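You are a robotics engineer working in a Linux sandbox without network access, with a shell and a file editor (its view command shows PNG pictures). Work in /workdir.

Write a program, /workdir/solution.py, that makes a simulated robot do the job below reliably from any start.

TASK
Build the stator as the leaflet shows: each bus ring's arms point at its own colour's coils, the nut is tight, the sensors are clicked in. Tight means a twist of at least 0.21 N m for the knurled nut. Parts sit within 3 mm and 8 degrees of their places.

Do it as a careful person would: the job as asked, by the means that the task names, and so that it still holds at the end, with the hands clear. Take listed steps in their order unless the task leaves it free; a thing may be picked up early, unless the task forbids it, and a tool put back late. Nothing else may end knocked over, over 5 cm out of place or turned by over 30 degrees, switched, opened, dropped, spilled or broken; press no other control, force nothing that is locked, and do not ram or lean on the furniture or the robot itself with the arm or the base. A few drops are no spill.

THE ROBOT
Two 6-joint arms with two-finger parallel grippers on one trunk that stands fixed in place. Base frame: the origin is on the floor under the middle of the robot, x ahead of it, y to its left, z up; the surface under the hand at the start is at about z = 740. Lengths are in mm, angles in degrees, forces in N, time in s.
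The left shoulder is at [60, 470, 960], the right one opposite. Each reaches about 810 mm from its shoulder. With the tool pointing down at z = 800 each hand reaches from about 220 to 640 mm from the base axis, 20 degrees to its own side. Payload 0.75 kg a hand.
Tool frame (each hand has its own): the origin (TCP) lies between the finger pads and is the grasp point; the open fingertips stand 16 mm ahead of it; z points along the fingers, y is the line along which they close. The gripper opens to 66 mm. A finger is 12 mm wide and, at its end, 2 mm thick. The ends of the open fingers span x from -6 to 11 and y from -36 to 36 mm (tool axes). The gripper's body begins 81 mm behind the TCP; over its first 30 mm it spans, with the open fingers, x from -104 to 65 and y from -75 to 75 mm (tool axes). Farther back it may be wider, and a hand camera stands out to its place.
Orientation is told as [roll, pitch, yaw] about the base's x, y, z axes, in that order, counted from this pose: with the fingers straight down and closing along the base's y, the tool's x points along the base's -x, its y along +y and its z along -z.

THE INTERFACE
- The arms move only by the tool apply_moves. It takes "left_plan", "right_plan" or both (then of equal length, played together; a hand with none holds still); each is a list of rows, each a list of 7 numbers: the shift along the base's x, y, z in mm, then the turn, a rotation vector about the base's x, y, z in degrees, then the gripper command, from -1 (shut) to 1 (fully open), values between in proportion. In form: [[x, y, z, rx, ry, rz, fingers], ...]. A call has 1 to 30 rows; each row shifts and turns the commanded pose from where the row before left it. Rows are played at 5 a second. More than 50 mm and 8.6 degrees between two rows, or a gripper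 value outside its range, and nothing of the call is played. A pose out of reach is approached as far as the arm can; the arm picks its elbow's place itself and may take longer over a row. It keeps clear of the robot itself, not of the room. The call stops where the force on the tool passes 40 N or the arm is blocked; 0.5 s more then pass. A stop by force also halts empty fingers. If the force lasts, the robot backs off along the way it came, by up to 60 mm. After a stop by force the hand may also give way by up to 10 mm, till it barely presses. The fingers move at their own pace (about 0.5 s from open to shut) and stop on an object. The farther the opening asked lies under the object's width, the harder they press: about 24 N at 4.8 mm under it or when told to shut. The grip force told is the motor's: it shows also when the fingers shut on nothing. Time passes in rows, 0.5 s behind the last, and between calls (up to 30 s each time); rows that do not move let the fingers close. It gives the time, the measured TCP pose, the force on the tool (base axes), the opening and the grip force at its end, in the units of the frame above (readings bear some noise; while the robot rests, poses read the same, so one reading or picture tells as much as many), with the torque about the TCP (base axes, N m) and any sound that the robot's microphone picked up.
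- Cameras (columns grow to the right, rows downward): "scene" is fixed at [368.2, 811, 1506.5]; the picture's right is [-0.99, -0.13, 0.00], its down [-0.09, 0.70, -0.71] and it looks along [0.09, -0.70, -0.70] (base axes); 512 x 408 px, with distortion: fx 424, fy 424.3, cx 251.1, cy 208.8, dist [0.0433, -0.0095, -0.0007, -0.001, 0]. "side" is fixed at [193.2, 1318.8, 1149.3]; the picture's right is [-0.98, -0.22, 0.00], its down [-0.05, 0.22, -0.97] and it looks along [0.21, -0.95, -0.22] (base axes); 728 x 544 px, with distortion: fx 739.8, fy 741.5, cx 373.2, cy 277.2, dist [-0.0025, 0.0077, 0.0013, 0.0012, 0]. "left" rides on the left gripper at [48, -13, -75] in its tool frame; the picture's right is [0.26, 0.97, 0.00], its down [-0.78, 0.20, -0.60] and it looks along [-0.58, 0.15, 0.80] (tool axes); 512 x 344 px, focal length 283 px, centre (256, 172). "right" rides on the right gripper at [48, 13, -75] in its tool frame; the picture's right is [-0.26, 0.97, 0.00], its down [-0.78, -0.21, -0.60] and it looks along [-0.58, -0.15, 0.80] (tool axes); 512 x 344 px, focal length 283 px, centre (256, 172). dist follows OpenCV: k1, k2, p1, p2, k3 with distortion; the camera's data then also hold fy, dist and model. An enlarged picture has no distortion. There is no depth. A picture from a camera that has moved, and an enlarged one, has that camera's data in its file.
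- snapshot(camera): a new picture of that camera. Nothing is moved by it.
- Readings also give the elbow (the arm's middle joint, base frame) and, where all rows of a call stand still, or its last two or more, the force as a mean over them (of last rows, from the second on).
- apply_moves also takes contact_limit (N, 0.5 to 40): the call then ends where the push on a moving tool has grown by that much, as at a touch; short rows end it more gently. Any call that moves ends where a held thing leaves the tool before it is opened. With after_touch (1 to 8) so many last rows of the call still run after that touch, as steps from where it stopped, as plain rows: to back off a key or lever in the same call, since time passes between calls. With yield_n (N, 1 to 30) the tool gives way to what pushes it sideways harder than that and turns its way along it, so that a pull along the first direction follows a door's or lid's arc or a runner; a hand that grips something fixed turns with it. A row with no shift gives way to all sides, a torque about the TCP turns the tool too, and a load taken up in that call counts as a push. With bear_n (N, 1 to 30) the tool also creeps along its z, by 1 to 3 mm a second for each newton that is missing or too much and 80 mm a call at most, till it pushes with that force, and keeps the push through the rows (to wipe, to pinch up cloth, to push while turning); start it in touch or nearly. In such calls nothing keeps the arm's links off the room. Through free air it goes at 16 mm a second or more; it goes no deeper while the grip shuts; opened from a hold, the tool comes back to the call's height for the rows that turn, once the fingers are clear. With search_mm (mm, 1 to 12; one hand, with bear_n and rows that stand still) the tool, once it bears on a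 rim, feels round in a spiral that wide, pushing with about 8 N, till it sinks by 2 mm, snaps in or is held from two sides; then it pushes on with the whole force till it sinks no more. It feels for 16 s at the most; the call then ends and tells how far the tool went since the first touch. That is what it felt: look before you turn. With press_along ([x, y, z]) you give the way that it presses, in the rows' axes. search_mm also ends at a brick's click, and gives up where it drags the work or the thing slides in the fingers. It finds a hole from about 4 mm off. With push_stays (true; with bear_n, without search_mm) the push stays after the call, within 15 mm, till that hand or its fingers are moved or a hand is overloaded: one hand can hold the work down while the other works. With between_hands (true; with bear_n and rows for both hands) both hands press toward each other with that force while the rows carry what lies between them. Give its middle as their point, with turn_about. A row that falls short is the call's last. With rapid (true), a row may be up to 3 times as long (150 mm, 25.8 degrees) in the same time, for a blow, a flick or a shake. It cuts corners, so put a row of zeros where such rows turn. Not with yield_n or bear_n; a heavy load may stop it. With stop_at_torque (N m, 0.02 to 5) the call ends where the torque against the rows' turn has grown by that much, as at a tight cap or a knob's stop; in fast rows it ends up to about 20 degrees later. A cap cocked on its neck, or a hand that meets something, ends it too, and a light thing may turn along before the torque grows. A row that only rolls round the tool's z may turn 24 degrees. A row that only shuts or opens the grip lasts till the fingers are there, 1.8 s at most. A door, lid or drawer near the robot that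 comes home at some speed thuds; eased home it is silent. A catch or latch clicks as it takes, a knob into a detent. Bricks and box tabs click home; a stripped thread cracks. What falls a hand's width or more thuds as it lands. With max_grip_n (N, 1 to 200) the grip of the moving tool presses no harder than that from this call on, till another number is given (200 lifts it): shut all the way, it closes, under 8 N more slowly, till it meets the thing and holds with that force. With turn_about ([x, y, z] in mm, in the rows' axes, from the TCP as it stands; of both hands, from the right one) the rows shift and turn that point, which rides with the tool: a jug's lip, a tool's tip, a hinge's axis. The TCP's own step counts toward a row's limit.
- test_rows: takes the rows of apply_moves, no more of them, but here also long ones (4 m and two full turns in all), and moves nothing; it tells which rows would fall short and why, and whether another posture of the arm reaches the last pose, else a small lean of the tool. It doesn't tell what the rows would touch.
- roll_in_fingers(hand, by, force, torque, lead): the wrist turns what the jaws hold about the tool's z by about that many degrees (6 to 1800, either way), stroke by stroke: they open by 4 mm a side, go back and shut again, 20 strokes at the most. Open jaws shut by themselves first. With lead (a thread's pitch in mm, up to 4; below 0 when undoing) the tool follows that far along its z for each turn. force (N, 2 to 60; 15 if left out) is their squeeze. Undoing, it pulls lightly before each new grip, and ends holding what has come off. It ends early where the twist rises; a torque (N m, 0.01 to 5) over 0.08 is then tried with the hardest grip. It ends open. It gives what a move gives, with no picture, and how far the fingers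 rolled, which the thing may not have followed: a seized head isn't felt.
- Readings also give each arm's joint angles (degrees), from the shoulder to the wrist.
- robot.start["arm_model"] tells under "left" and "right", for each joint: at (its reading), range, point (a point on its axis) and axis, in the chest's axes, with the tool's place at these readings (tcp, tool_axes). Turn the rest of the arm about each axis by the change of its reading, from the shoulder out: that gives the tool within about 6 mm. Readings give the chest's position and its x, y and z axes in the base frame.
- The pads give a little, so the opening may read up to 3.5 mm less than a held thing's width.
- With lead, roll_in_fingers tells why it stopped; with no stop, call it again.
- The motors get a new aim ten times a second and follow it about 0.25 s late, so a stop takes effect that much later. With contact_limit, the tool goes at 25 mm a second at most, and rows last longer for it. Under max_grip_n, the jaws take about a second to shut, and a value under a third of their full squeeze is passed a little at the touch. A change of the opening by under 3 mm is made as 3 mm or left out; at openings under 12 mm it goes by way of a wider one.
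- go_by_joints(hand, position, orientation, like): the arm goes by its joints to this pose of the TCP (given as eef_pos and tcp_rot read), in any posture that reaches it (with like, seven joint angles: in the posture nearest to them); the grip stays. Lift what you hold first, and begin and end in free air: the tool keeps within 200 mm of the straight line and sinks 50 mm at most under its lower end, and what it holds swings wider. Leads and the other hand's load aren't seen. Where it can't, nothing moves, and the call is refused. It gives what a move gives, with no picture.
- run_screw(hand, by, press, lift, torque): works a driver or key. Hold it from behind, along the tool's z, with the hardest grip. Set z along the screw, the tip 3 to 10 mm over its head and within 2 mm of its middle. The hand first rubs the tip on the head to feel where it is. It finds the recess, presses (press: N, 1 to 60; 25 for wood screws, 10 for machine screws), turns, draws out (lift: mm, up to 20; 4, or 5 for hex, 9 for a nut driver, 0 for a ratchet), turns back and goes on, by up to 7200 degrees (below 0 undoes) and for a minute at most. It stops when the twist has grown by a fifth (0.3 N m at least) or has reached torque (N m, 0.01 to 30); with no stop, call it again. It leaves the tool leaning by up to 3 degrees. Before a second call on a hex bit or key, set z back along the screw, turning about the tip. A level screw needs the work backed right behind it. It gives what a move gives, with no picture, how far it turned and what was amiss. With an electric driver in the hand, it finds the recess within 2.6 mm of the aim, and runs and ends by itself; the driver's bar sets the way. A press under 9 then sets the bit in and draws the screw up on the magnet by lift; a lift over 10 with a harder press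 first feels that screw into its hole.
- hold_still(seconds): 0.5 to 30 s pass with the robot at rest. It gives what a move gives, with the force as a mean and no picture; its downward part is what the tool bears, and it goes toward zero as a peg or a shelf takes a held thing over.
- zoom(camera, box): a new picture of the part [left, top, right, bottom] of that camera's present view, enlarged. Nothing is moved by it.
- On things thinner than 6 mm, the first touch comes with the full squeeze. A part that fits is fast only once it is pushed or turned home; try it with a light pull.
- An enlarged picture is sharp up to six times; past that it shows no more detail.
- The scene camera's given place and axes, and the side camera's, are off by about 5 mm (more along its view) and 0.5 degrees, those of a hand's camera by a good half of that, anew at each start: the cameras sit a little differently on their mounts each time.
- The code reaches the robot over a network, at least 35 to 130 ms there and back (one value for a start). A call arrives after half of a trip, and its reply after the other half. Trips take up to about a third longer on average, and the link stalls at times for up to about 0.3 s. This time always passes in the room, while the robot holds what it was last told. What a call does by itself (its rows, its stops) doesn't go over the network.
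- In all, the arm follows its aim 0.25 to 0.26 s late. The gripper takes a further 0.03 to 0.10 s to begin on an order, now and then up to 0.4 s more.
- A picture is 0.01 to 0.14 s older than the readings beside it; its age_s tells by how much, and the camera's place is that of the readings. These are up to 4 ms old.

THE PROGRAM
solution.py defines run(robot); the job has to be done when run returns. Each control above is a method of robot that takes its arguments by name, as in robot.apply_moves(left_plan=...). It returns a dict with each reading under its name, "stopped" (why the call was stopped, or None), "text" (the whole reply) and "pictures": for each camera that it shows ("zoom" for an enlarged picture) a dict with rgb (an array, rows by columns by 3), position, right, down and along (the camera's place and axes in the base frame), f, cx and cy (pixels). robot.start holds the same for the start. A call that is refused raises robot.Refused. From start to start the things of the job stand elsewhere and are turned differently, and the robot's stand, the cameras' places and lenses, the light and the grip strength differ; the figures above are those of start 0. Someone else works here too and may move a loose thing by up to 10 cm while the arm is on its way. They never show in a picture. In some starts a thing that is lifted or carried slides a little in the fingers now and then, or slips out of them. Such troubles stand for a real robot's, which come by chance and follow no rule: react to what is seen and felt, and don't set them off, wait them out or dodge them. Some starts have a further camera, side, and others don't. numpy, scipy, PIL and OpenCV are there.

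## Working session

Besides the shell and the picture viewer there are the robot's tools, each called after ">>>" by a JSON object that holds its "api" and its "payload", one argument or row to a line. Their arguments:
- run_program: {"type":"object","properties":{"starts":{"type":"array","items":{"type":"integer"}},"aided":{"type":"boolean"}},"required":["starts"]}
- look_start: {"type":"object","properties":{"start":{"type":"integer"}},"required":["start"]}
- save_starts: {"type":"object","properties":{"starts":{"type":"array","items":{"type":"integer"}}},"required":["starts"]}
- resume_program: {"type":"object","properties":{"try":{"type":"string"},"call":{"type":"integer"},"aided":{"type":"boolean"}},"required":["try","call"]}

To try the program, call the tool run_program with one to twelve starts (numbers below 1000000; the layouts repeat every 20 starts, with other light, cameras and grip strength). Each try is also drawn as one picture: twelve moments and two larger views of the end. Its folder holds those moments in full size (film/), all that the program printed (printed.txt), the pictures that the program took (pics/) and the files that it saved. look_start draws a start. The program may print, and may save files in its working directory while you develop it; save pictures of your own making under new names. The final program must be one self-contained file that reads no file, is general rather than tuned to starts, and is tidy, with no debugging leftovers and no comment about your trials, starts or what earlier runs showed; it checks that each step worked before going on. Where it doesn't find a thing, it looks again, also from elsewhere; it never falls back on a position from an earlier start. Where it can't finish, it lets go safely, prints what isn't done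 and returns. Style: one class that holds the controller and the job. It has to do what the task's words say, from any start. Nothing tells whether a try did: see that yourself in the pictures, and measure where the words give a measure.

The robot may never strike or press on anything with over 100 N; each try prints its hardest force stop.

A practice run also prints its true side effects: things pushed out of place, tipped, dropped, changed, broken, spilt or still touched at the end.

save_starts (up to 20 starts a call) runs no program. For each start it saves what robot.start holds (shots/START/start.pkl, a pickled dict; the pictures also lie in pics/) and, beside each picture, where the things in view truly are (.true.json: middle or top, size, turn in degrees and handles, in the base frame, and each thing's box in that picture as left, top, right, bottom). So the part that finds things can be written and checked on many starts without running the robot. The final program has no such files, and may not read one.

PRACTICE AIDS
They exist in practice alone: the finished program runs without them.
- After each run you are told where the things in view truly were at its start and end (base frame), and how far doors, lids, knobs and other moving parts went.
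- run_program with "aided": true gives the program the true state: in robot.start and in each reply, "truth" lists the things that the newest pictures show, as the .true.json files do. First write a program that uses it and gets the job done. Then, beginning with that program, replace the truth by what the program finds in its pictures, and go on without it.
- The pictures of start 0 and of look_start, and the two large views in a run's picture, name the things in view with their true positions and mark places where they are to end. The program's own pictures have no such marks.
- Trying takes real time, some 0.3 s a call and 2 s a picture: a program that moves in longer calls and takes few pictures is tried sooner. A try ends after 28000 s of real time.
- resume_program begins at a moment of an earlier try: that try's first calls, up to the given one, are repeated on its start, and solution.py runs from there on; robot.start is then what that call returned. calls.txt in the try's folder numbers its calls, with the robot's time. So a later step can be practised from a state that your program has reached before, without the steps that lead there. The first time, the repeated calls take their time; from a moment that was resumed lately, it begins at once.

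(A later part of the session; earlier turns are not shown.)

```bash
cd /workdir && ls -la && ls dev tmp | head -100 && wc -l dev/*.py && cat build.py
```

```text
total 128
drwxr-xr-x  8 agent agent  4096 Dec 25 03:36 .
drwxr-xr-x 22 root  root   4096 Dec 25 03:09 ..
-rw-r--r--  1 agent agent   835 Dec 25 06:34 build.py
drwxr-xr-x  2 agent agent  4096 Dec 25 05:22 dev
drwxr-xr-x  2 agent agent  4096 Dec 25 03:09 pics
drwxr-xr-x 56 agent agent  4096 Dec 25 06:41 runs
drwxr-xr-x 22 agent agent  4096 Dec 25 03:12 shots
-rw-r--r--  1 agent agent 91001 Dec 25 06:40 solution.py
drwxr-xr-x  3 agent agent  4096 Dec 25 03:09 start0
drwxr-xr-x  5 agent agent  4096 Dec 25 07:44 tmp
dev:
arm.py
base0.py
cls_job.py
cls_move.py
cls_plan.py
cls_see.py
ctl0.py
devmain.py
exp1.py
exp2.py
exp3.py
exp4.py
exp5.py
exp6.py
exp7.py
kin.py
models.py
partsp.py
pfit.py
plan.py
see.py
statorp.py
util.py
vis.py

tmp:
a1.py
a2.py
a3.py
a4.py
a5.py
a6.py
a7.py
a8.py
a9.py
b1.py
built.py
c1.py
c2.py
cal1.pkl
cal10.pkl
cal15.pkl
d1.py
d2.py
d3.py
dev_012
dev_022
dev_024
e1.py
e2.py
e3.py
e4.py
e5.py
ed.py
f1.py
f2.py
f3.py
f4.py
lay.py
layouts.pkl
leaf.png
leaf.py
m0.png
m1.png
mapv.py
mont.py
mt.py
o.txt
o0.txt
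o1.txt
o10.txt
o15.txt
o2.txt
o3.txt
o4.txt
o5.txt
o6.txt
o7.txt
o8.txt
o9.txt
parts.png
s1.txt
s2.txt
simplan.py
sol_012.py
sp.pkl
t1.py
t2.py
t3.py
t4.py
t5.py
t6.py
t7.py
t8.py
t9.py
top.py
tum.py
v.png
v0.png
    69 dev/arm.py
    40 dev/base0.py
   399 dev/cls_job.py
   143 dev/cls_move.py
   143 dev/cls_plan.py
   438 dev/cls_see.py
    82 dev/ctl0.py
   142 dev/devmain.py
    41 dev/exp1.py
    29 dev/exp2.py
    19 dev/exp3.py
    17 dev/exp4.py
    18 dev/exp5.py
    86 dev/exp6.py
    43 dev/exp7.py
    23 dev/kin.py
   119 dev/models.py
    24 dev/partsp.py
    36 dev/pfit.py
   142 dev/plan.py
    78 dev/see.py
    20 dev/statorp.py
    23 dev/util.py
   298 dev/vis.py
  2472 total
import sys,re
final='--final' in sys.argv
files=[a for a in sys.argv[1:] if not a.startswith('--')] or 'vis models arm see plan cls_see cls_move cls_plan cls_job'.split()+(['main'] if final else ['devmain'])
out=''
for f in files:
    lines=[l for l in open('dev/'+f+'.py').read().split('\n') if not l.rstrip().endswith('# dev') and not (final and l.rstrip().endswith('# log'))]
    text='\n'.join(lines).strip('\n')
    out+=('' if not out else '\n\n' if text.startswith('    ') else '\n\n\n')+text
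for a in sys.argv:
    if a.startswith('--resume='):
        folder,call=a[9:].split(':'); out=out.replace('RESUME = None','RESUME = (%r, %s)'%(folder,call))
    if a.startswith('--stop='):
        out=out.replace('STOP_AT = 99999','STOP_AT = '+a[7:])
open('tmp/built.py' if '--tmp' in sys.argv else 'solution.py','w').write(out+'\n')
```

```bash
cd /workdir && cat dev/vis.py dev/models.py
```

```text
from contextlib import suppress
from itertools import product
from types import SimpleNamespace

import cv2
import numpy as np
from scipy.spatial.transform import Rotation

Trouble = RuntimeError
PAINTS = ("other", "mat", "red", "yellow", "blue", "copper", "pale", "dark")
SLIDE_LIMIT, SHARP = 80, (3, 2, 1.4, 1, 0.7, 0.7)


def rot(vector):
    return cv2.Rodrigues(np.radians(np.asarray(vector, float)))[0]


def rotvec(matrix):
    return np.degrees(Rotation.from_matrix(matrix[:3, :3]).as_rotvec())


def pose(position=(0, 0, 0), turn=(0, 0, 0)):
    """A 4 x 4 pose from a position and a rotation vector or matrix."""
    result = np.eye(4)
    result[:3, :3] = turn if np.ndim(turn) == 2 else rot(turn)
    result[:3, 3] = position
    return result


def flat(x, y, z, yaw=0.0):
    return pose((x, y, z), (0, 0, yaw))


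def raised(frame, by):
    return pose((0, 0, by)) @ frame


def inv(frame):
    return pose(-frame[:3, :3].T @ frame[:3, 3], frame[:3, :3].T)


def carry(frame, points):
    return np.asarray(points, float) @ frame[:3, :3].T + frame[:3, 3]


def unit(vectors):
    vectors = np.asarray(vectors, float)
    return vectors / np.maximum(np.linalg.norm(vectors, axis=-1, keepdims=True), 1e-12)


def wrap(angle, period=360.0):
    return (angle + period / 2) % period - period / 2


def yaw_of(frame):
    return float(np.degrees(np.arctan2(frame[1, 0], frame[0, 0])))


def ngon(radius, sides=36, phase=0.0):
    angles = np.radians(phase + np.arange(sides) * 360.0 / sides)
    return radius * np.c_[np.cos(angles), np.sin(angles)]


def rect(x0, x1, y0, y1):
    return np.array([[x0, y0], [x1, y0], [x1, y1], [x0, y1]], float)


def inset(polygon, by):
    """A convex, counter-clockwise polygon with every side moved inward."""
    along = unit(np.roll(polygon, -1, 0) - polygon)
    inward = np.c_[-along[:, 1], along[:, 0]]
    before = np.roll(inward, 1, 0)
    return polygon + by * (inward + before) / (1 + (inward * before).sum(1, keepdims=True))


def loft(*rings, skip=(), solid=True):
    """A convex body through (polygon, height) rings, as (edges, [planes]).

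    An edge is a row of: start, end, both face normals, and whether it shows only as an outline.
    """
    points = [np.c_[polygon, np.full(len(polygon), float(z))] for polygon, z in rings]
    count = len(points[0])
    up = np.tile([0.0, 0.0, 1.0], (count, 1))
    sides = [unit(np.cross(np.roll(a, -1, 0) - a, b - a)) for a, b in zip(points, points[1:])]
    faces = [-up] + sides + [up]
    edges = [np.c_[ring, np.roll(ring, -1, 0), faces[i], faces[i + 1], np.zeros(count)]
             for i, ring in enumerate(points) if i not in skip]
    edges += [np.c_[a, b, side, np.roll(side, 1, 0), np.full(count, count > 8)]
              for a, b, side in zip(points, points[1:], sides) if b[0, 2] - a[0, 2] > 4.4]
    stride = max(count // 12, 1)
    planes = [np.c_[side, (side * ring).sum(1)][::stride] for side, ring in zip(sides, points)]
    if stride > 1:
        planes = [plane - [0, 0, 0, 0.035] * plane for plane in planes]
    planes += [[[0, 0, -1, -rings[0][1]], [0, 0, 1, rings[-1][1]]]]
    return np.vstack(edges), [np.vstack(planes)] if solid else []


def rim(polygon, z, closed=True):
    """The edge of a hole or of a mark in a top face."""
    ring = np.c_[polygon, np.full(len(polygon), float(z))]
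    up = np.tile([0.0, 0.0, 1.0], (len(ring), 1))
    edges = np.c_[ring, np.roll(ring, -1, 0), up, up, np.zeros(len(ring))]
    return edges if closed else edges[:-1], []


def moved(frame, shape):
    edges, solids = shape
    turn = frame[:3, :3]
    edges = np.c_[carry(frame, edges[:, 0:3]), carry(frame, edges[:, 3:6]),
                  edges[:, 6:9] @ turn.T, edges[:, 9:12] @ turn.T, edges[:, 12]]
    return edges, [np.c_[s[:, :3] @ turn.T, s[:, 3] + s[:, :3] @ turn.T @ frame[:3, 3]] for s in solids]


def join(*shapes):
    return np.vstack([edges for edges, _ in shapes]), [s for _, solids in shapes for s in solids]


def hidden(points, eye, solids):
    """Which points have one of the convex solids between them and the eye."""
    result = np.zeros(len(points), bool)
    rays = eye - points
    start = points + 0.6 * unit(rays)
    for planes in solids:
        gap = planes[:, 3] - 0.1 - start @ planes[:, :3].T
        rate = rays @ planes[:, :3].T
        at = gap / np.where(np.abs(rate) < 1e-9, 1e-9, rate)
        enter = np.where(rate <= -1e-9, at, 0).max(1)
        leave = np.where(rate > -1e-9, at, 1).min(1)
        result |= np.maximum(enter, 0) < np.minimum(leave, 1)
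    return result


def make_view(picture):
    """A picture without distortion, with its lens and its camera's pose as read."""
    f, cx, cy = picture["f"], picture["cx"], picture["cy"]
    rgb = picture["rgb"]
    if np.any(picture.get("dist", 0)):
        lens = np.array([[f, 0, cx], [0, picture.get("fy", f), cy], [0, 0, 1]])
        rgb = cv2.undistort(rgb, lens, np.asarray(picture["dist"], float), None,
                            np.array([[f, 0, cx], [0, f, cy], [0, 0, 1]]))
    axes = Rotation.from_matrix(np.array([picture[k] for k in ("right", "down", "along")]).T).as_matrix()
    return {"rgb": rgb, "image": cv2.GaussianBlur(rgb.astype(np.float32), (0, 0), 0.6), "f": f,
            "centre": np.array([cx, cy]) - 0.5, "pose": pose(picture["position"], axes),
            "free": np.ones(rgb.shape[:2], np.uint8)}


def project(view, points):
    points = np.asarray(points, float)
    return view["centre"] + view["f"] * points[..., :2] / np.maximum(points[..., 2:], 1.0)


def lookup(image, pixels):
    pixels = pixels.astype(np.float32)
    if pixels.ndim == 2:
        return lookup(image, pixels[:, None])[:, 0]
    return cv2.remap(image, pixels[..., 0], pixels[..., 1], cv2.INTER_LINEAR, borderMode=cv2.BORDER_REPLICATE)


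def is_free(view, pixels):
    height, width = view["free"].shape
    u, v = np.round(pixels[..., 0]).astype(int), np.round(pixels[..., 1]).astype(int)
    inside = (u > 1) & (v > 1) & (u < width - 2) & (v < height - 2)
    return inside & (view["free"][v.clip(0, height - 1), u.clip(0, width - 1)] > 0)


def edge_points(view, shape, frame, blockers=(), spacing=4.0):
    """Visible points on a shape's edges and their directions, in the shape's frame."""
    edges, solids = shape
    eye = inv(frame)[:3, 3]
    sight = unit(eye - edges[:, :3])
    first, second = (sight * edges[:, 6:9]).sum(1), (sight * edges[:, 9:12]).sum(1)
    edges = edges[np.where(edges[:, 12] > 0, first * second < 0, np.maximum(first, second) > 0.03)]
    ends = [project(view, carry(frame, edges[:, k:k + 3])) for k in (0, 3)]
    counts = np.clip(np.round(np.linalg.norm(ends[1] - ends[0], axis=1) / spacing), 1, 60).astype(int)
    which = np.repeat(np.arange(len(edges)), counts)
    share = (np.arange(len(which)) - np.repeat(np.cumsum(counts) - counts, counts) + 0.5) / counts[which]
    run = (edges[:, 3:6] - edges[:, :3])[which]
    points = edges[which, :3] + run * share[:, None]
    seen = carry(frame, points)
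    keep = is_free(view, project(view, seen)) & (seen[:, 2] > 15)
    keep[keep] = ~hidden(points[keep], eye, solids) & ~hidden(seen[keep], np.zeros(3), blockers)
    return points[keep], unit(run[keep])


def edge_normals(view, frame, points, along):
    pixels = project(view, carry(frame, points))
    tangent = unit(project(view, carry(frame, points + 0.1 * along)) - pixels)
    return pixels, np.c_[-tangent[:, 1], tangent[:, 0]]


def edge_peaks(view, pixels, normals, reach):
    """Along each normal: where the picture's edges lie, and how clear they are (0 to 1)."""
    steps = np.arange(-reach - 2, reach + 3, dtype=float)
    line = pixels[:, None] + steps[None, :, None] * normals[:, None]
    tangent = np.c_[-normals[:, 1], normals[:, 0]][:, None]
    colours = sum(lookup(view["image"], line + k * tangent) for k in (-1.2, 0, 1.2)) / 3
    slope = np.linalg.norm(colours[:, 2:] - colours[:, :-2], axis=2)
    left, middle, right = slope[:, :-2], slope[:, 1:-1], slope[:, 2:]
    peak = (middle >= left) & (middle > right) & is_free(view, line[:, 2:-2])
    places = steps[2:-2] + np.where(peak, 0.5 * (left - right) / np.minimum(left - 2 * middle + right, -1e-6), 0)
    return places, peak * middle ** 2 / (middle ** 2 + 14.0 ** 2)


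def pixel_rates(view, frame, points, normals):
    """How far edge points move along their normals per mm and per degree of the shape's own motion."""
    seen = carry(frame, points)
    scale = view["f"] / seen[:, 2:]
    pull = np.c_[normals, -(normals * seen[:, :2]).sum(1, keepdims=True) / seen[:, 2:]] * scale @ frame[:3, :3]
    return np.c_[pull, np.radians(np.cross(points, pull))]


def offset(start, end):
    """The shift and the turn, in start's own axes, that lead from one pose to another."""
    step = inv(start) @ end
    return np.r_[step[:3, 3], rotvec(step)]


def fit_edges(view, shape, frame, spread, widths=(4, *SHARP), blockers=(), anchor=None):
    """Refines a shape's pose in the camera frame. spread is the prior's covariance about anchor."""
    anchor = frame if anchor is None else anchor
    prior = np.linalg.inv(spread if np.ndim(spread) == 2 else np.diag(np.square(spread, dtype=float)))
    result = {"pose": frame, "match": 0.0, "count": 0, "info": np.zeros((6, 6))}
    for index, width in enumerate(widths):
        if index % 3 == 0:
            points, along = edge_points(view, shape, frame, blockers)
            if len(points) < 8:
                return result
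        pixels, normals = edge_normals(view, frame, points, along)
        places, clear = edge_peaks(view, pixels, normals, int(np.ceil(3 * width)))
        rates = pixel_rates(view, frame, points, normals)
        step, away = np.zeros(6), offset(anchor, frame)
        for _ in range(3):
            votes = clear * np.exp(-0.5 * ((places - (rates @ step)[:, None]) / width) ** 2)
            total = votes.sum(1)
            target = (votes * places).sum(1) / (total + 1e-9)
            weight = total / (total + 0.25) / max(width, 1.0) ** 2
            info = rates.T @ (rates * weight[:, None])
            step = np.linalg.solve(info + prior, rates.T @ (weight * target) - prior @ away)
        frame = frame @ pose(step[:3], step[3:])
    return {"pose": frame, "match": float(votes.max(1).mean()), "count": len(points), "info": info}


def edge_layers(image, free):
    """Two pictures that tell how clear the edges are and which way they run."""
    du, dv = (cv2.Sobel(image, cv2.CV_32F, *k, scale=0.25) for k in ((1, 0), (0, 1)))
    uu, vv, uv = (du * du).sum(2), (dv * dv).sum(2), (du * dv).sum(2)
    damp = free / (uu + vv + 20.0 ** 2)
    return [cv2.GaussianBlur(k * damp, (0, 0), 1.2) for k in (uu - vv, 2 * uv)]


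def slide_search(view, shape, frame, reach, blockers=()):
    """The score and the pose, turned about the camera by up to reach pixels, at which edges meet best."""
    points, along = edge_points(view, shape, frame, blockers, spacing=3.0)
    if len(points) < 8:
        return 0.0, frame
    pixels, normals = edge_normals(view, frame, points, along)
    if "layers" not in view:
        view["layers"] = [np.pad(layer, SLIDE_LIMIT) for layer in edge_layers(view["image"], view["free"])]
    reach = int(np.clip(reach, 1, SLIDE_LIMIT))
    weights = (normals[:, 0] ** 2 - normals[:, 1] ** 2, 2 * normals[:, 0] * normals[:, 1])
    cells = np.round(pixels).astype(int) + SLIDE_LIMIT
    low, high = cells.min(0), cells.max(0) + 1
    score = 0
    for layer, weight in zip(view["layers"], weights):
        pattern = np.zeros((high - low)[::-1], np.float32)
        np.add.at(pattern, tuple((cells - low)[:, ::-1].T), weight)
        window = layer[low[1] - reach:high[1] + reach, low[0] - reach:high[0] + reach]
        score = score + cv2.matchTemplate(window, pattern, cv2.TM_CCORR)
    _, best, _, peak = cv2.minMaxLoc(score)
    middle = np.median(pixels, 0) - view["centre"]
    before, after = unit(np.r_[middle, view["f"]]), unit(np.r_[middle + peak - reach, view["f"]])
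    return best / (len(points) + 10), pose(turn=np.degrees(np.cross(before, after))) @ frame


def silhouette(view, points, margin=0.0):
    """The mask of the convex hull of these camera-frame points, grown by margin pixels."""
    mask = np.zeros(view["free"].shape, np.uint8)
    hull = cv2.convexHull(np.round(8 * project(view, points).clip(-3000, 3000)).astype(np.int32))
    cv2.fillConvexPoly(mask, hull, 1, shift=3)
    if margin:
        cv2.polylines(mask, [hull], True, 1, int(2 * margin), shift=3)
    return mask > 0


def paint(view, mat):
    """Sorts the pixels by colour, taking the bench mat's colour as neutral."""
    ratio = np.log((cv2.GaussianBlur(view["image"], (0, 0), 0.8) + 4) / (mat + 4))
    red, blue, light = ratio[..., 0] - ratio[..., 1], ratio[..., 2] - ratio[..., 1], ratio.max(2)
    tests = {"blue": (blue > 0.25) & (red < 0.05), "red": (red > 0.4) & (blue > -0.4 * red),
             "yellow": (blue < -0.3) & (red < -0.55 * blue), "copper": red > 0.28, "dark": light < -0.42,
             "mat": (np.abs(red) < 0.06) & (np.abs(blue) < 0.07) & (light < 0.32), "pale": light > 0.2}
    return np.select(list(tests.values()), [PAINTS.index(name) for name in tests], PAINTS.index("other"))


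def on_level(view, camera, pixels, height):
    """Where the rays through these pixels come down to a height."""
    rays = np.concatenate([(pixels - view["centre"]) / view["f"], np.ones_like(pixels[..., :1])], -1) @ camera[:3, :3].T
    return camera[:3, 3] + rays * (height - camera[2, 3]) / np.minimum(rays[..., 2:], -1e-3)
from vis import *  # dev

TABLE, BENCH_EDGE = 740.0, 235.0
DOWN = np.diag([-1.0, 1.0, -1.0])
COIL_RADIUS, DISC_TOP, TOOTH_TOP, BOSS_TOP, HEX_TOP, STUD_TOP = 63.5, 13.8, 41.8, 43.0, 69.5, 97.8
SOCKET_RADIUS, SOCKET_PITCH, SOCKET_TOP, SOCKET_FLOOR = 112.0, 40.0, 24.0, 12.8


def trapezoid(x0, x1, half0, half1):
    return np.array([[x0, -half0], [x1, -half1], [x1, half1], [x0, half0]], float)


def prism(polygon, z0, z1, **options):
    return loft((polygon, z0), (polygon, z1), **options)


def stator_shape():
    """The back iron, standing on z = 0, with its sensor tab along +x."""
    tooth, post = trapezoid(48.6, 78.35, 6.0, 14.0), ngon(11.55, 6, 30)
    tooth = loft((tooth, DISC_TOP), (tooth, 38.8), (inset(tooth, 1.45), TOOTH_TOP))
    tab = prism(rect(72, 127.8, -59.8, 59.8), 1.8, 12.8)
    parts = [moved(flat(0, 0, 0, 15 + 30 * k), tooth) for k in range(12)]
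    parts += [loft((ngon(92, 72), 3.8), (ngon(92, 72), 11.9), (ngon(90, 72), DISC_TOP)),
              loft((ngon(15.9), DISC_TOP), (ngon(15.9), 40.8), (ngon(14), BOSS_TOP)),
              loft((post, BOSS_TOP), (post, 66.3), (inset(post, 1.4), HEX_TOP)),
              loft((ngon(3.95, 24), HEX_TOP), (ngon(3.95, 24), STUD_TOP - 1), (ngon(3, 24), STUD_TOP), skip=(0, 1)),
              (tab[0][np.maximum(tab[0][:, 0], tab[0][:, 3]) > 100], tab[1])]
    socket = join(prism(rect(-8.3, 8.3, -10.3, 10.3), 13.3, SOCKET_TOP), rim(rect(-6.3, 6.3, -8.3, 8.3), SOCKET_TOP))
    return join(*parts, *[moved(flat(SOCKET_RADIUS, k * SOCKET_PITCH, 0), socket) for k in (-1, 0, 1)])


def ring_shape():
    arm = join(prism(rect(25, 50, -6, 6), 3.25, 5.7), rim(ngon(2.3, 12) + [44, 0], 5.7))
    return join(prism(ngon(26, 48), 0, 9), rim(ngon(11.85, 6, 30), 9), arm, moved(flat(0, 0, 0, 180), arm))


def holder_shape():
    pockets = [rim(rect(k - 7.7, k + 7.7, -5.7, 5.7), 13.5) for k in (-36, 0, 36)]
    screws = [rim(ngon(3.7, 16) + [x, y], 4) for x in (-57, 57) for y in (-10, 10)]
    return join(prism(rect(-50, 50, -17, 17), 3, 13.5, skip=(0,)), prism(rect(-64, 64, -17, 17), 0, 3),
                *pockets, *screws)


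COIL_OUTLINE, COIL_HOLE = trapezoid(-21, 21, 10.7, 22), trapezoid(-15.4, 15.4, 6.3, 14.55)
SHAPES = {
    "stator": stator_shape(),
    "coil": join(prism(COIL_OUTLINE, 22, 24), prism(COIL_OUTLINE, 0, 2), rim(COIL_HOLE, 24),
                 moved(pose(turn=(180, 0, 0)), rim(COIL_HOLE, 0)),
                 prism(inset(COIL_OUTLINE, 1), 2, 22, skip=(0, 1))),
    "ring": ring_shape(),
    "washer": join(prism(ngon(24, 48), 0, 8.1), rim(ngon(4.5, 24), 8.1)),
    "nut": join(prism(ngon(16.05, 48), 5, 14), prism(ngon(10), 0, 5, skip=(1,)), rim(ngon(4.5, 24), 14)),
    "sensor": join(prism(rect(-5, 5, -7, 7), 0, 22), prism(rect(-5.7, 5.7, -7.9, 7.9), 22, 33.9),
                   rim(ngon(2.9, 16), 33.9)),
    "holder": holder_shape(),
}

CORNERS = {kind: np.unique(edges[:, :3].round(1), axis=0) for kind, (edges, _) in SHAPES.items()}
CORES = dict(CORNERS, ring=CORNERS["ring"][np.hypot(*CORNERS["ring"][:, :2].T) < 27])
MIDDLES = {kind: (corners.min(0) + corners.max(0)) / 2 for kind, corners in CORNERS.items()}


def leaning(kind, up):
    """The pose of a part with its middle at the origin and this direction of its own pointing up."""
    axis = unit(np.cross(up, (0, 0, 1)) + [0, 1e-6, 0])
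    return pose(turn=axis * np.degrees(np.arccos(unit(up)[2]))) @ pose(-MIDDLES[kind])


def resting(kind, up):
    lean = leaning(kind, up)
    return raised(lean, -carry(lean, CORNERS[kind])[:, 2].min())


def directions(count):
    """So many directions, spread evenly."""
    heights = np.linspace(1, -1, count)
    angles = np.pi * (3 - np.sqrt(5)) * np.arange(count)
    return np.c_[np.sqrt(1 - heights ** 2)[:, None] * np.c_[np.cos(angles), np.sin(angles)], heights]


# The faces on which a part can lie, the usual ones first, and the ways it may lean after a fall.
UPRIGHT, POCKET = np.eye(4), pose((0, 0, 3))
OTHER_UPS = {"coil": [(0.26, -0.966, 0), (-1, 0, 0), (1, 0, 0)], "washer": [(1, 0, 0)], "nut": [(1, 0, 0), (0, 0, -1)],
             "sensor": [(-1, 0, 0.035), (0, 1, 0.04)]}
RESTS = {kind: [UPRIGHT] + [resting(kind, up) for up in OTHER_UPS.get(kind, [])] for kind in SHAPES}
USUAL_RESTS = {kind: rests if kind == "sensor" else rests[:1] for kind, rests in RESTS.items()}
SPHERE, MERIDIAN = directions(110), np.c_[ngon(1, 24)[:13, 1], np.zeros(13), ngon(1, 24)[:13, 0]]
LEANS = {kind: [leaning(kind, up) for up in ups] for kind, ups in (
    ("coil", SPHERE[SPHERE[:, 2] > -0.05]), ("ring", SPHERE[SPHERE[:, 2] > 0.6]), ("washer", MERIDIAN[:7]),
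    ("nut", MERIDIAN), ("sensor", SPHERE[SPHERE[:, 0] > -0.05]))}
STATOR_PIECES = {"pale": [CORNERS["stator"][(CORNERS["stator"][:, 0] > 93) & (CORNERS["stator"][:, 2] < 13)]],
                 "dark": [CORNERS["stator"][np.hypot(*CORNERS["stator"][:, :2].T) < 93]]
                 + [np.array([*product((103, 121), (y - 11, y + 11), (13, SOCKET_TOP))]) for y in (-40, 0, 40)]}
PERIODS = {"stator": 360, "coil": 360, "ring": 180, "washer": 15, "nut": 15, "sensor": 180, "holder": 180}
LOOKS = {"coil": (("red", "yellow", "blue"), 150, 2600), "ring": (("red", "yellow", "blue"), 700, 3200),
         "washer": (("pale",), 600, 2800), "nut": (("yellow", "pale"), 250, 1500),
         "sensor": (("dark",), 110, 1500), "holder": (("dark",), 1500, 8500)}

TIP = pose((2.9, 0, 17.8))


def finger_outline(opening):
    """The edges of both fingertips that stand against the background, about the middle between the tips."""
    rows = []
    for side in (-1, 1):
        inner = side * (opening / 2 + 0.4)
        near, far = np.array([5.2, inner, 0]), np.array([-5.2, inner, 0])
        outer = near + [0, side * 0.45, 0]
        rows += [np.r_[near, far], np.r_[far, far + [-2.9, 0, -20]],
                 np.r_[outer + [0.4, side * 0.8, -2], outer + [4.3, side * 7.8, -20]]]
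    return np.c_[rows, np.tile([1.0, 0, 0, 1, 0, 0, 0], (6, 1))], []


def finger_hulls(opening):
    """Corner points of convex pieces that cover both fingers."""
    blade = [[5.2, 0, 0], [-5.2, 0, 0], [5.2, 0.9, 0], [-5.2, 0.9, 0],
             [17.2, 0, -55], [-13.4, 0, -55], [17.2, 22.4, -55], [-13.4, 22.4, -55], [-16, 0, -75], [-16, 22, -75]]
    root = [[x, y, z] for x, z in ((15, -55), (22.5, -62), (24, -70), (10, -80), (-14, -78)) for y in (2, 27)]
    return [(np.array(piece) + [0, opening / 2, 0]) * [1, side, 1] for piece in (blade, root) for side in (-1, 1)]
```

```bash
cd /workdir && cat dev/arm.py dev/see.py dev/plan.py dev/devmain.py
```

```text
from models import *  # dev

HANDS = ("left", "right")
JOINT_AXES = np.eye(3)[[2, 1, 1, 2, 1, 2]]
JOINT_LOW, JOINT_HIGH = np.array([-120, -60, 18, -110, 12, -170]), np.array([120, 79, 150, 110, 122, 170])
STRETCHED = 32.0
JOINT_STIFFNESS = np.array([1.4, 5.0, 4.0, 0.8, 0.8, 0.3])


def arm_geometry(model, chest):
    """The shoulder's place, and the length of the link behind each joint."""
    points = np.array([model["point"][k] for k in (1, 3, 5)] + [model["tcp"]])
    upper, fore, hand = np.linalg.norm(np.diff(points, axis=0), axis=1)
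    return points[0] + chest, (0, upper, fore, 0, 0, hand)


def joint_frames(arm, joints):
    """The pose of each joint, then that of the tool."""
    frame, frames = pose(arm[0]), []
    for axis, angle, length in zip(JOINT_AXES, joints, arm[1]):
        frames.append(frame @ pose(turn=axis * angle))
        frame = frames[-1] @ pose((0, 0, length))
    return frames + [frame]


def forward(arm, joints):
    return joint_frames(arm, joints)[-1]


def inverse(arm, tool):
    """The elbow-up joint angles for tool poses; out of reach, those of the stretched arm."""
    _, upper, fore, _, _, hand = arm[1]
    x, y, z = np.moveaxis(tool[..., :3, 3] - hand * tool[..., :3, 2] - arm[0], -1, 0)
    elbow = np.arccos(np.clip((x * x + y * y + z * z - upper ** 2 - fore ** 2) / (2 * upper * fore), -1, 1))
    shoulder = np.arctan2(np.hypot(x, y), z) - np.arctan2(fore * np.sin(elbow), upper + fore * np.cos(elbow))
    base, lean = np.arctan2(y, x), shoulder + elbow
    ahead, left, up = np.moveaxis(tool[..., :3, :3], (-2, -1), (0, 1))
    out, side = np.cos(base) * ahead + np.sin(base) * left, np.cos(base) * left - np.sin(base) * ahead
    across, along = np.cos(lean) * out - np.sin(lean) * up, np.sin(lean) * out + np.cos(lean) * up
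    wrist = [np.arctan2(side[2], across[2]), np.arccos(np.clip(along[2], -1, 1)), np.arctan2(along[1], -along[0])]
    return np.degrees(np.stack([base, shoulder, elbow, *wrist], -1))


def trailing(arm, joints):
    """By how much the joints' aims must lead them against sag and friction: turning back, and turning on."""
    load = np.linalg.norm((joint_frames(arm, joints)[4][:3, 3] - arm[0])[:2]) / 500 - 1
    sag = np.array([0, -1.3 - 1.7 * load, -0.15, 0, -0.1, 0])
    friction = np.array([0.14, 0.88 + 0.9 * load, 0.38, 0.14, 0.16, 0.2])
    return np.array([sag - friction, sag + friction])


def bending(arm, joints, force):
    """By how much the joints' aims must lead them for the tool to push with a force."""
    *frames, tool = joint_frames(arm, joints)
    torques = [frame[:3, :3] @ axis @ np.cross(tool[:3, 3] - frame[:3, 3], force) for frame, axis in zip(frames, JOINT_AXES)]
    return np.array(torques) / 1000 / JOINT_STIFFNESS


def limit_margins(joints):
    return np.minimum(joints - JOINT_LOW, JOINT_HIGH - joints)


def tool_pose(position, yaw, pitch=0.0):
    """Fingers down at this yaw; a positive pitch leans them away from the camera's side."""
    return pose(position, rot((0, 0, yaw)) @ rot((0, -pitch, 0)) @ DOWN)


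def row_between(start, end):
    return np.r_[end[:3, 3] - start[:3, 3], rotvec(end[:3, :3] @ start[:3, :3].T)]
from arm import *  # dev

CELL, MAP_CORNER, MAP_SIZE = 2.0, np.array([100.0, -760.0]), (420, 800)
MAP_POINTS = np.stack(np.meshgrid(*[np.arange(n) for n in MAP_SIZE], indexing="ij"), -1) * CELL + MAP_CORNER
ERROR_SPREAD = np.r_[[1.3] * 6, 2.5, 2.5, 3, 0.4, 0.4, 0.01, 0.3, 0.3, 1, 0.4, 0.4, 0.4]
SLACK_SPREAD = np.array([0.05, 0.05, 0.08, 0.15, 0.15, 0.15])
SHAPE_SPREAD = np.array([0.15, 0.15, 0.25, 0.1, 0.1, 0.1])


def cells(points):
    """The map cells under these points, as an index."""
    index = np.round((np.asarray(points)[..., :2] - MAP_CORNER) / CELL).astype(int)
    return index[..., 0].clip(0, MAP_SIZE[0] - 1), index[..., 1].clip(0, MAP_SIZE[1] - 1)


def from_above(view, camera, image, height):
    """A picture laid onto the map at a height, and where the view really shows the map."""
    seen = carry(inv(camera), np.dstack([MAP_POINTS, np.full(MAP_SIZE, height)]))
    pixels = project(view, seen).clip(-9, 2000)
    steep = np.linalg.norm(seen, axis=2) < 2.2 * (camera[2, 3] - height)
    return lookup(image, pixels), is_free(view, pixels) & (seen[..., 2] > 15) & steep


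def disc_centres(view, camera, radius, height, count=2):
    """The likeliest middles of a level circle."""
    image, shown = from_above(view, camera, view["image"], height)
    layers = edge_layers(image, cv2.erode(shown.astype(np.uint8), np.ones((3, 3))))
    half = int(radius / CELL) + 2
    v, u = np.mgrid[-half:half + 1, -half:half + 1]
    ring, angle = np.abs(np.hypot(u, v) - radius / CELL) < 1, np.arctan2(v, u)
    score = sum(cv2.filter2D(layer, -1, (ring * wave(2 * angle)).astype(np.float32) / ring.sum())
                for layer, wave in zip(layers, (np.cos, np.sin)))
    peaks = np.argwhere((score >= cv2.dilate(score, np.ones((15, 15)))) & (score > 0.1))
    return [MAP_POINTS[tuple(peak)] for peak in sorted(peaks, key=lambda peak: -score[tuple(peak)])[:count]]


def paint_shares(view, mask):
    counts = np.bincount(view["paint"][mask & (view["free"] > 0)], minlength=len(PAINTS))
    return dict(zip(PAINTS, counts / max(counts.sum(), 1)))


def appearance(view, kind, frame):
    """How much of a shape's place is in sight, the colours in it, those just beside it and those round it."""
    points = carry(frame, CORES[kind])
    if points[:, 2].min() < 15:
        return 0.0, None, None, None
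    scale = view["f"] / frame[2, 3]
    inside, beside, around = (silhouette(view, points, margin) for margin in (0, 1.5 + scale, 2 + 9 * scale))
    area = cv2.contourArea(cv2.convexHull(project(view, points).astype(np.float32)))
    shown = (inside & (view["free"] > 0)).sum() / max(area, 1)
    near = silhouette(view, points, 3 + 2.5 * scale) & ~beside
    return shown, paint_shares(view, inside), paint_shares(view, near), paint_shares(view, around & ~beside)


def likeness(view, kind, fit, on_mat):
    """How much a fitted shape looks like the part itself, and the colour that it has."""
    shown, inside, beside, around = appearance(view, kind, fit["pose"])
    if shown < 0.55 or fit["count"] < 16:
        return 0.0, None
    colour = max(LOOKS[kind][0], key=inside.get)
    filled = min((inside[colour] + 0.2 * (kind == "coil") * inside["copper"]) / FILL[kind], 1)
    return fit["match"] + 0.5 * (filled - 1) - 0.5 * beside[colour] - on_mat * max(0.5 - around["mat"], 0), colour


def patches(view, camera, colour, known):
    """The middles of the patches of a colour that lie within sight on the bench, with their areas."""
    mask = ((view["paint"] == PAINTS.index(colour)) & (view["free"] > 0) & ~known).astype(np.uint8)
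    _, _, stats, centres = cv2.connectedComponentsWithStats(cv2.morphologyEx(mask, cv2.MORPH_OPEN, np.ones((2, 2))))
    for count, pixel in sorted(zip(stats[1:, cv2.CC_STAT_AREA], centres[1:].tolist()), reverse=True):
        spot = on_level(view, camera, np.array(pixel), TABLE + 10)
        sight, depth = np.linalg.norm(spot - camera[:3, 3]), carry(inv(camera), spot)[2]
        if spot[0] > BENCH_EDGE and sight < min(600, 2.6 * (camera[2, 3] - TABLE)):
            yield spot, count * depth ** 3 / sight / view["f"] ** 2


GOOD_MATCH = {"stator": 0.4, "coil": 0.45, "ring": 0.45, "washer": 0.45, "nut": 0.45, "sensor": 0.38, "holder": 0.35}
FILL = {"coil": 0.3, "ring": 0.65, "washer": 0.7, "nut": 0.6, "sensor": 0.9, "holder": 0.85}
SURE_MATCH, ODD_PENALTY = 0.68, 0.07
from see import *  # dev

PARK = {"left": (330, 520, 980), "right": (330, -520, 980)}
HARD_MARGIN, SOFT_MARGIN = np.array([3, 0.8, 3, 5, 3, 4]), np.array([10, 6, 14, 25, 15, 15])
PLATFORM = np.float32(135 * (MAP_POINTS[..., 0] < 182))
STROKE, THREAD, TIGHT = 158.0, 8.5, 0.31
LOOK_BACK = pose((0, 0, -45))
RADII = {kind: np.hypot(*corners[:, :2].T).max() for kind, corners in CORNERS.items()} | {"sensor": 19.0}
SPOTS = MAP_POINTS[::10, ::10]
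DETOUR = 1.6
CARRY_STEP, BOWS = 22.0, np.vstack([np.zeros(2), ngon(40, 8), ngon(85, 8)])
STATOR_CIRCLES = np.array([[0, 0, 92], [103, -35, 35], [103, 35, 35]])


def coil_seats(*angles):
    return [flat(0, 0, DISC_TOP, angle) @ pose((COIL_RADIUS, 0, 0)) for angle in angles]


STEPS = [("coil", "red", coil_seats(-15, 15, 165, 195)),
         ("coil", "yellow", coil_seats(45, 75, 225, 255)),
         ("coil", "blue", coil_seats(105, 135, 285, 315)),
         ("ring", "red", [flat(0, 0, BOSS_TOP, 0)]),
         ("ring", "yellow", [flat(0, 0, BOSS_TOP + 9, 60)]),
         ("ring", "blue", [flat(0, 0, BOSS_TOP + 18, 120)]),
         ("washer", None, [flat(0, 0, BOSS_TOP + 27)]),
         ("nut", None, [flat(0, 0, BOSS_TOP + 35)]),
         ("sensor", None, [flat(SOCKET_RADIUS, k * SOCKET_PITCH, SOCKET_FLOOR, 0) for k in (-1, 0, 1)])]
ENTRIES = {"coil": TOOTH_TOP, "ring": HEX_TOP, "washer": STUD_TOP, "nut": STUD_TOP, "sensor": SOCKET_TOP}


def headings(*angles):
    return [rot((0, 0, angle))[:, 0] for angle in angles]


def askew(*angles):
    """Lines across a lying sensor that are so far off square."""
    return [line for angle in angles for line in (rot((angle, 0, 0))[:, 1], rot((0, angle, 0))[:, 0])]


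# Ways to pinch a part: its point between the pads, the lines to close along, its width, how far the tips may
# pass that point, and how much worse than the best way this is. A rough pinch only serves to fetch a part nearer.
ROUGH = 1.5
PINCHES = {
    "coil": [((0, 0, 12), headings(0), 42, 3, 0.0), ((0, 0, 12), headings(90), 44, 1, 0.6),
             ((0, 0, 12), [(0, 0, 1)], 24, 6, 0.3)],
    "ring": [((0, 0, 4.5), headings(90), 52, 3, 0.0), ((0, 0, 4.5), headings(48, 69, 111, 132), 52, 3, 0.2)],
    "washer": [((0, 0, 4), headings(*range(0, 180, 30)), 48, 2.5, 0.0)],
    "nut": [((0, 0, 9.5), headings(*range(0, 180, 30)), 32, 5, 0.0)],
    "sensor": [((0, 0, 27), headings(90), 15.8, 4, 0.0), ((0, 0, 27), headings(0), 11.4, 4, 0.1),
               ((0, 0, 17), [(0, 0, 1)], 33.9, 4, 0.4), ((0, 0, 17), askew(-18, 18), 26, 4, ROUGH),
               ((0, 0, 17), askew(-72, -36, 36, 72), 37, 4, ROUGH + 0.5), ((0, 0, 4), askew(0), 14, 2, ROUGH)],
}
NARROWEST = {kind: 0.68 * min(pinch[2] for pinch in pinches) for kind, pinches in PINCHES.items()}


def grasps_of(kind):
    """Fingertip poses in a part's frame that suit one of its rests, with room to spare and for cramped places."""
    grasps = []
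    for (spare, floor, extra), rest, pinch in product(((14, 1.5, 0), (8, 4.5, 0.9)), RESTS[kind], PINCHES[kind]):
        middle, lines, width, depth, cost = pinch
        up, height, rough = rest[2, :3], carry(rest, middle)[2], cost >= ROUGH
        slant = 0.1 if rough else 0.35
        for line, flip, tilt in product(np.array(lines, float), (1, -1), range(-50, 51, 10)):
            if abs(line @ up) < slant and not (rough and rest is UPRIGHT):
                along = rot(flip * line * tilt) @ unit(line * (line @ up) - up)
                axes = np.c_[np.cross(flip * line, along), flip * line, along]
                lowest = 5.2 * abs(axes[:, 0] @ up) + (width + spare) / 2 * abs(line @ up)
                beyond = min(depth, (height - floor - lowest) / -(along @ up))
                aside = TIP[0, 3] if kind == "nut" else 0
                grasps.append(SimpleNamespace(
                    pose=pose(middle, axes) @ pose((aside, 0, beyond)), width=width, opening=min(width + spare, 66),
                    cost=cost + extra, slant=slant, rough=rough, plain=not (rough or extra),
                    final=along[2] < -0.9999 and cost < 0.3))
    return grasps


GRASPS = {kind: grasps_of(kind) for kind in PINCHES}
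BODY = np.array([*product(np.linspace(-107, 62, 9), np.linspace(-75, 75, 7), [-99]),
                 *product([-138, -60, 62], np.linspace(-60, 60, 5), [-129, -170]),
                 *product([35, 62], [-30, 0, 30], [-86]), *product([-45, 45], [-45, 0, 45], [-215])])


def finger_points(opening):
    return np.array([[x, side * (opening / 2 + y), -back]
                     for back in (0, 6, 13, 21, 30, 41, 55, 75) for side in (-1, 1)
                     for x in (-5.2 - 0.15 * back, 0, 5.2 + 0.22 * back) for y in (0, 0.9 + 0.39 * back)])


def grown(image, by):
    size = 2 * int(round(by / CELL)) + 1
    return cv2.dilate(image.astype(np.float32), cv2.getStructuringElement(cv2.MORPH_ELLIPSE, (size, size)))


def raise_heights(heights, kind, place):
    """Enters a thing into a map of heights over the bench."""
    corners = carry(place, CORNERS[kind])
    window = tuple(slice(index.min(), index.max() + 1) for index in cells(corners))
    for planes in moved(place, SHAPES[kind])[1]:
        rise = np.where(np.abs(planes[:, 2]) < 1e-6, 1e-6, planes[:, 2])
        limits = (planes[:, 3] + 0.5 - MAP_POINTS[window] @ planes[:, :2].T) / rise
        top, bottom = limits[..., rise > 0].min(-1), limits[..., rise < 0].max(-1)
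        heights[window] = np.maximum(heights[window], np.where(top > bottom, top - TABLE, 0))


def clearance(heights, tips, points):
    """For each fingertip pose, how far these points of the hand stay above the height map."""
    result = np.empty(len(tips))
    for k in range(0, len(tips), 2000):
        spots = points @ tips[k:k + 2000, :3, :3].transpose(0, 2, 1) + tips[k:k + 2000, None, :3, 3]
        result[k:k + 2000] = (spots[..., 2] - TABLE - heights[cells(spots)]).min(1)
    return result


def low_way(tips, bow, heights, open_mat, points, margin):
    """Bends a straight way sideways and lays it low over what is there. Gives the risk of a fall on it, and its poses."""
    tips, share = tips.copy(), np.linspace(0, 1, len(tips))[:, None]
    tips[:, :2, 3] += 4 * share * (1 - share) * bow
    tips[1:-1, 2, 3] = tips[[0, -1], 2, 3].min()
    needed = tips[:, 2, 3] + np.maximum(margin - clearance(heights, tips, points), 0)
    steps = np.r_[0, np.linalg.norm(np.diff(tips[:, :2, 3], axis=0), axis=1)]
    apart = np.abs(np.subtract.outer(np.cumsum(steps), np.cumsum(steps)))
    tips[:, 2, 3] = (needed - 1.2 * np.maximum(apart - CARRY_STEP, 0)).max(1)
    return steps @ (((tips[:, 2, 3] - TABLE) / 40) ** 2 + np.where(open_mat[cells(tips[:, :3, 3])], 1, 7)), tips


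def evenly(tips, joints):
    """The joint angles along a way, taken at an even pace."""
    rows = np.array([row_between(a, b) for a, b in zip(tips, tips[1:])]).reshape(-1, 2, 3)
    progress = np.r_[0, np.cumsum((np.linalg.norm(rows, axis=2) / [CARRY_STEP, 7.5]).max(1))]
    marks = np.linspace(0, progress[-1], int(progress[-1]) + 2)[1:]
    return list(np.array([np.interp(marks, progress, angles) for angles in joints.T]).T)


def cheapest(hops):
    return min(hops, key=lambda hop: hop.cost)


def to_segments(points, start, shifts):
    """The distance of each point from each straight way that begins at start."""
    away = points[:, None] - start
    share = ((away * shifts).sum(-1) / np.maximum((shifts ** 2).sum(-1), 1e-9)).clip(0, 1)
    return np.linalg.norm(away - share[..., None] * shifts, axis=-1)
import pickle, time, traceback
np.set_printoptions(precision=1, suppress=True, linewidth=200)


def name(t):
    return f"{t.colour or ''} {t.kind}#{(t.number - 48) // 3}".strip()


class Dev(StatorBuilder):
    pics = 0
    calls = 2
    def picture(self, hand):
        view = super().picture(hand)
        self.pics += 1
        view["n"] = self.pics
        return view

    def note(self, what, *a):
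        L = self.__dict__.setdefault("log", [])
        t = "%6.1f" % self.reply["clock"]
        if what == "view":
            v = a[0]
            L.append(dict(what=what, n=v["n"], hand=v["hand"], camera=self.camera(v), opening=v["opening"], mount=self.mounts[v["hand"]], mat=self.mats[v["hand"]],
                          things=[(x.kind, x.colour, self.place_of(x), x in v["seen"], x.seat is not None, x is self.held) for x in self.things]))
            print(t, "  view", v["n"], v["hand"], "tip", self.tip(v["hand"], v["joints"])[:3, 3], "seen", len(v["seen"]), "missing", self.missing())
        elif what == "move":
            L.append(dict(what=what, t=self.reply["clock"], hand=a[0], miss=a[1], seen=a[2], run=a[3], lead=a[4], learn=a[5], rows=a[6], q=self.joints[a[0]], force=self.reply[a[0] + "_ft_force"], torque=self.reply[a[0] + "_torque"], command=inverse(self.arms[a[0]], self.command[a[0]])))
        elif what == "sight":
            v, x, fit, change, chi = a
            L.append(dict(what=what, n=v["n"], kind=x.kind, number=x.number, match=fit["match"], count=fit["count"], change=change, chi=chi, range=np.linalg.norm(fit["pose"][:3, 3])))
            if np.linalg.norm(fit["pose"][:3, 3]) < (230 if x.kind == "stator" else 165):
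                print(t, "    sight", v["n"], name(x), "%.2f" % fit["match"], fit["count"], change, "%.0f" % chi)
        elif what == "discover":
            v, spot, found = a
            if max(f[1] for f in found) > 0.3 or found[-1][4] is None:
                print(t, "    discover", v["n"], spot[:2].round(), *["%s %s %.2f%s" % (f[0], f[2], f[1], "" if f[4] is not None else " tumbled %s up %s" % (f[3][:3, 3].round(), f[3][2, :3])) for f in found])
        elif what in ("grip", "seated"):
            print(t, "   ", what, a[0]["n"], name(a[1]), "%.2f" % a[2]["match"], a[2]["count"], a[3], *["%.2f" % x for x in a[4:]])
        elif what == "stator":
            print(t, "    stator", a[0]["n"], "%.2f" % a[1]["match"], a[2])
        elif what == "pocket":
            print(t, "    pocket", a[0]["n"], a[1], "%.2f" % a[2], {k: round(float(x), 2) for k, x in a[3].items() if x > 0.05})
        elif what == "mount":
            print(t, "    mount", a[0], [(round(m, 2), s.round(1).tolist()) for m, s in a[1]])
        elif what == "hop":
            h = a[0]; tip = self.place_of(h.thing) @ GRASPS[h.thing.kind][h.index].pose
            print(t, "HOP", name(h.thing), self.place_of(h.thing)[:3, 3].round(), h.hand, "cost %.2f" % h.cost, "grasp", h.index, GRASPS[h.thing.kind][h.index].width, GRASPS[h.thing.kind][h.index].opening, "tilt %.0f" % np.degrees(np.arccos(-tip[2, 2].clip(-1, 1))),
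                  "->", ("seat", h.seat[0][:3, 3].round()) if h.seat else None if h.place is None else (h.place[:3, 3].round(), "up %.1f" % h.place[2, 2]))
        else:
            print(t, "  " + what.upper() if what == "trouble" else "    " + what, *[name(x) if isinstance(x, SimpleNamespace) else [name(y) for y in x] if what == "way" and isinstance(x, list) else round(x, 1) if isinstance(x, float) else x for x in a])

    def take(self, reply):
        super().take(reply)
        extra = {k: v for k, v in reply.items() if v and not k.startswith(("left", "right", "chest", "text", "pictures", "clock", "stopped", "stops so", "arm_model", "truth"))}
        if extra:
            print("%6.1f" % reply["clock"], "  EXTRA", str(extra)[:200])

    def advance(self, *a):
        keep = {k: v for k, v in self.__dict__.items() if k not in ("robot", "reply", "log", "moments") + MAPS}
        self.moments[self.robot.calls] = pickle.dumps(keep)
        print("%6.1f" % self.reply["clock"], "call", self.robot.calls)
        if self.robot.calls > STOP_AT:
            raise SystemExit
        return super().advance(*a)

    def survey(self):
        if not RESUME:
            return super().survey()

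    def dump(self):
        steps = [seat for *_, seats in STEPS for seat in seats]
        pickle.dump(dict(log=self.log, moments=self.moments, maps={k: getattr(self, k).astype(np.float16 if "votes" in k else getattr(self, k).dtype) for k in MAPS}), open("log.pkl", "wb"))


MAPS = ("mat_votes", "pale_votes", "bench", "backdrop")
RESUME = None
STOP_AT = 99999


class Counting:
    def __init__(self, robot):
        self.inner, self.calls = robot, 0

    def __getattr__(self, name):
        thing = getattr(self.inner, name)
        if name in ("start", "Refused"):
            return thing
        def call(**options):
            self.calls += 1
            return thing(**options)
        return call


def revive(folder, call):
    D = pickle.load(open("/workdir/runs/" + folder + "/log.pkl", "rb"))
    B = Dev.__new__(Dev)
    B.sounds, B.refuted = "", []
    B.__dict__.update(pickle.loads(D["moments"][call]))
    B.__dict__.update({k: v.astype(float) if "votes" in k else v for k, v in D["maps"].items()})
    seats = [seat for *_, seats in STEPS for seat in seats]
    for thing in B.things:
        for k, v in dict(tumbled=False, match=0.7, drives=0).items():
            thing.__dict__.setdefault(k, v)
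        if np.ndim(thing.failures) and len(thing.failures) != len(GRASPS[thing.kind]):
            thing.failures = 0.0
        if thing.seat is not None:
            thing.seat = next((seat for seat in seats if np.allclose(seat, thing.seat)), thing.seat)
        if np.allclose(thing.rest, POCKET):
            thing.rest = POCKET
    return B


def run(robot):
    import sys, io
    real, sys.stdout = sys.stdout, io.StringIO()
    try:
        go(robot)
    finally:
        text, sys.stdout = sys.stdout.getvalue(), real
        open("out.txt", "w").write(text)
        lines = text.split("\n")
        print("\n".join([l[:110] for l in lines if "TROUBLE" in l][:4] + [l[:200] for l in lines[-6:] if not l[:6].strip()[:1].isdigit()]))


def go(robot):
    if RESUME:
        B = revive(*RESUME)
        B.robot = Counting(robot)
        B.robot.calls = RESUME[1]
        B.take(robot.start)
    else:
        B = Dev(Counting(robot))
    B.log, B.moments = [], {}
    try:
        B.build()
    except SystemExit:
        pass
    except BaseException:
        print(traceback.format_exc())
    finally:
        B.dump()
    print("END seated", sum(t.seat is not None for t in B.things), "pics", B.pics, "cpu %.0f" % time.process_time())
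```

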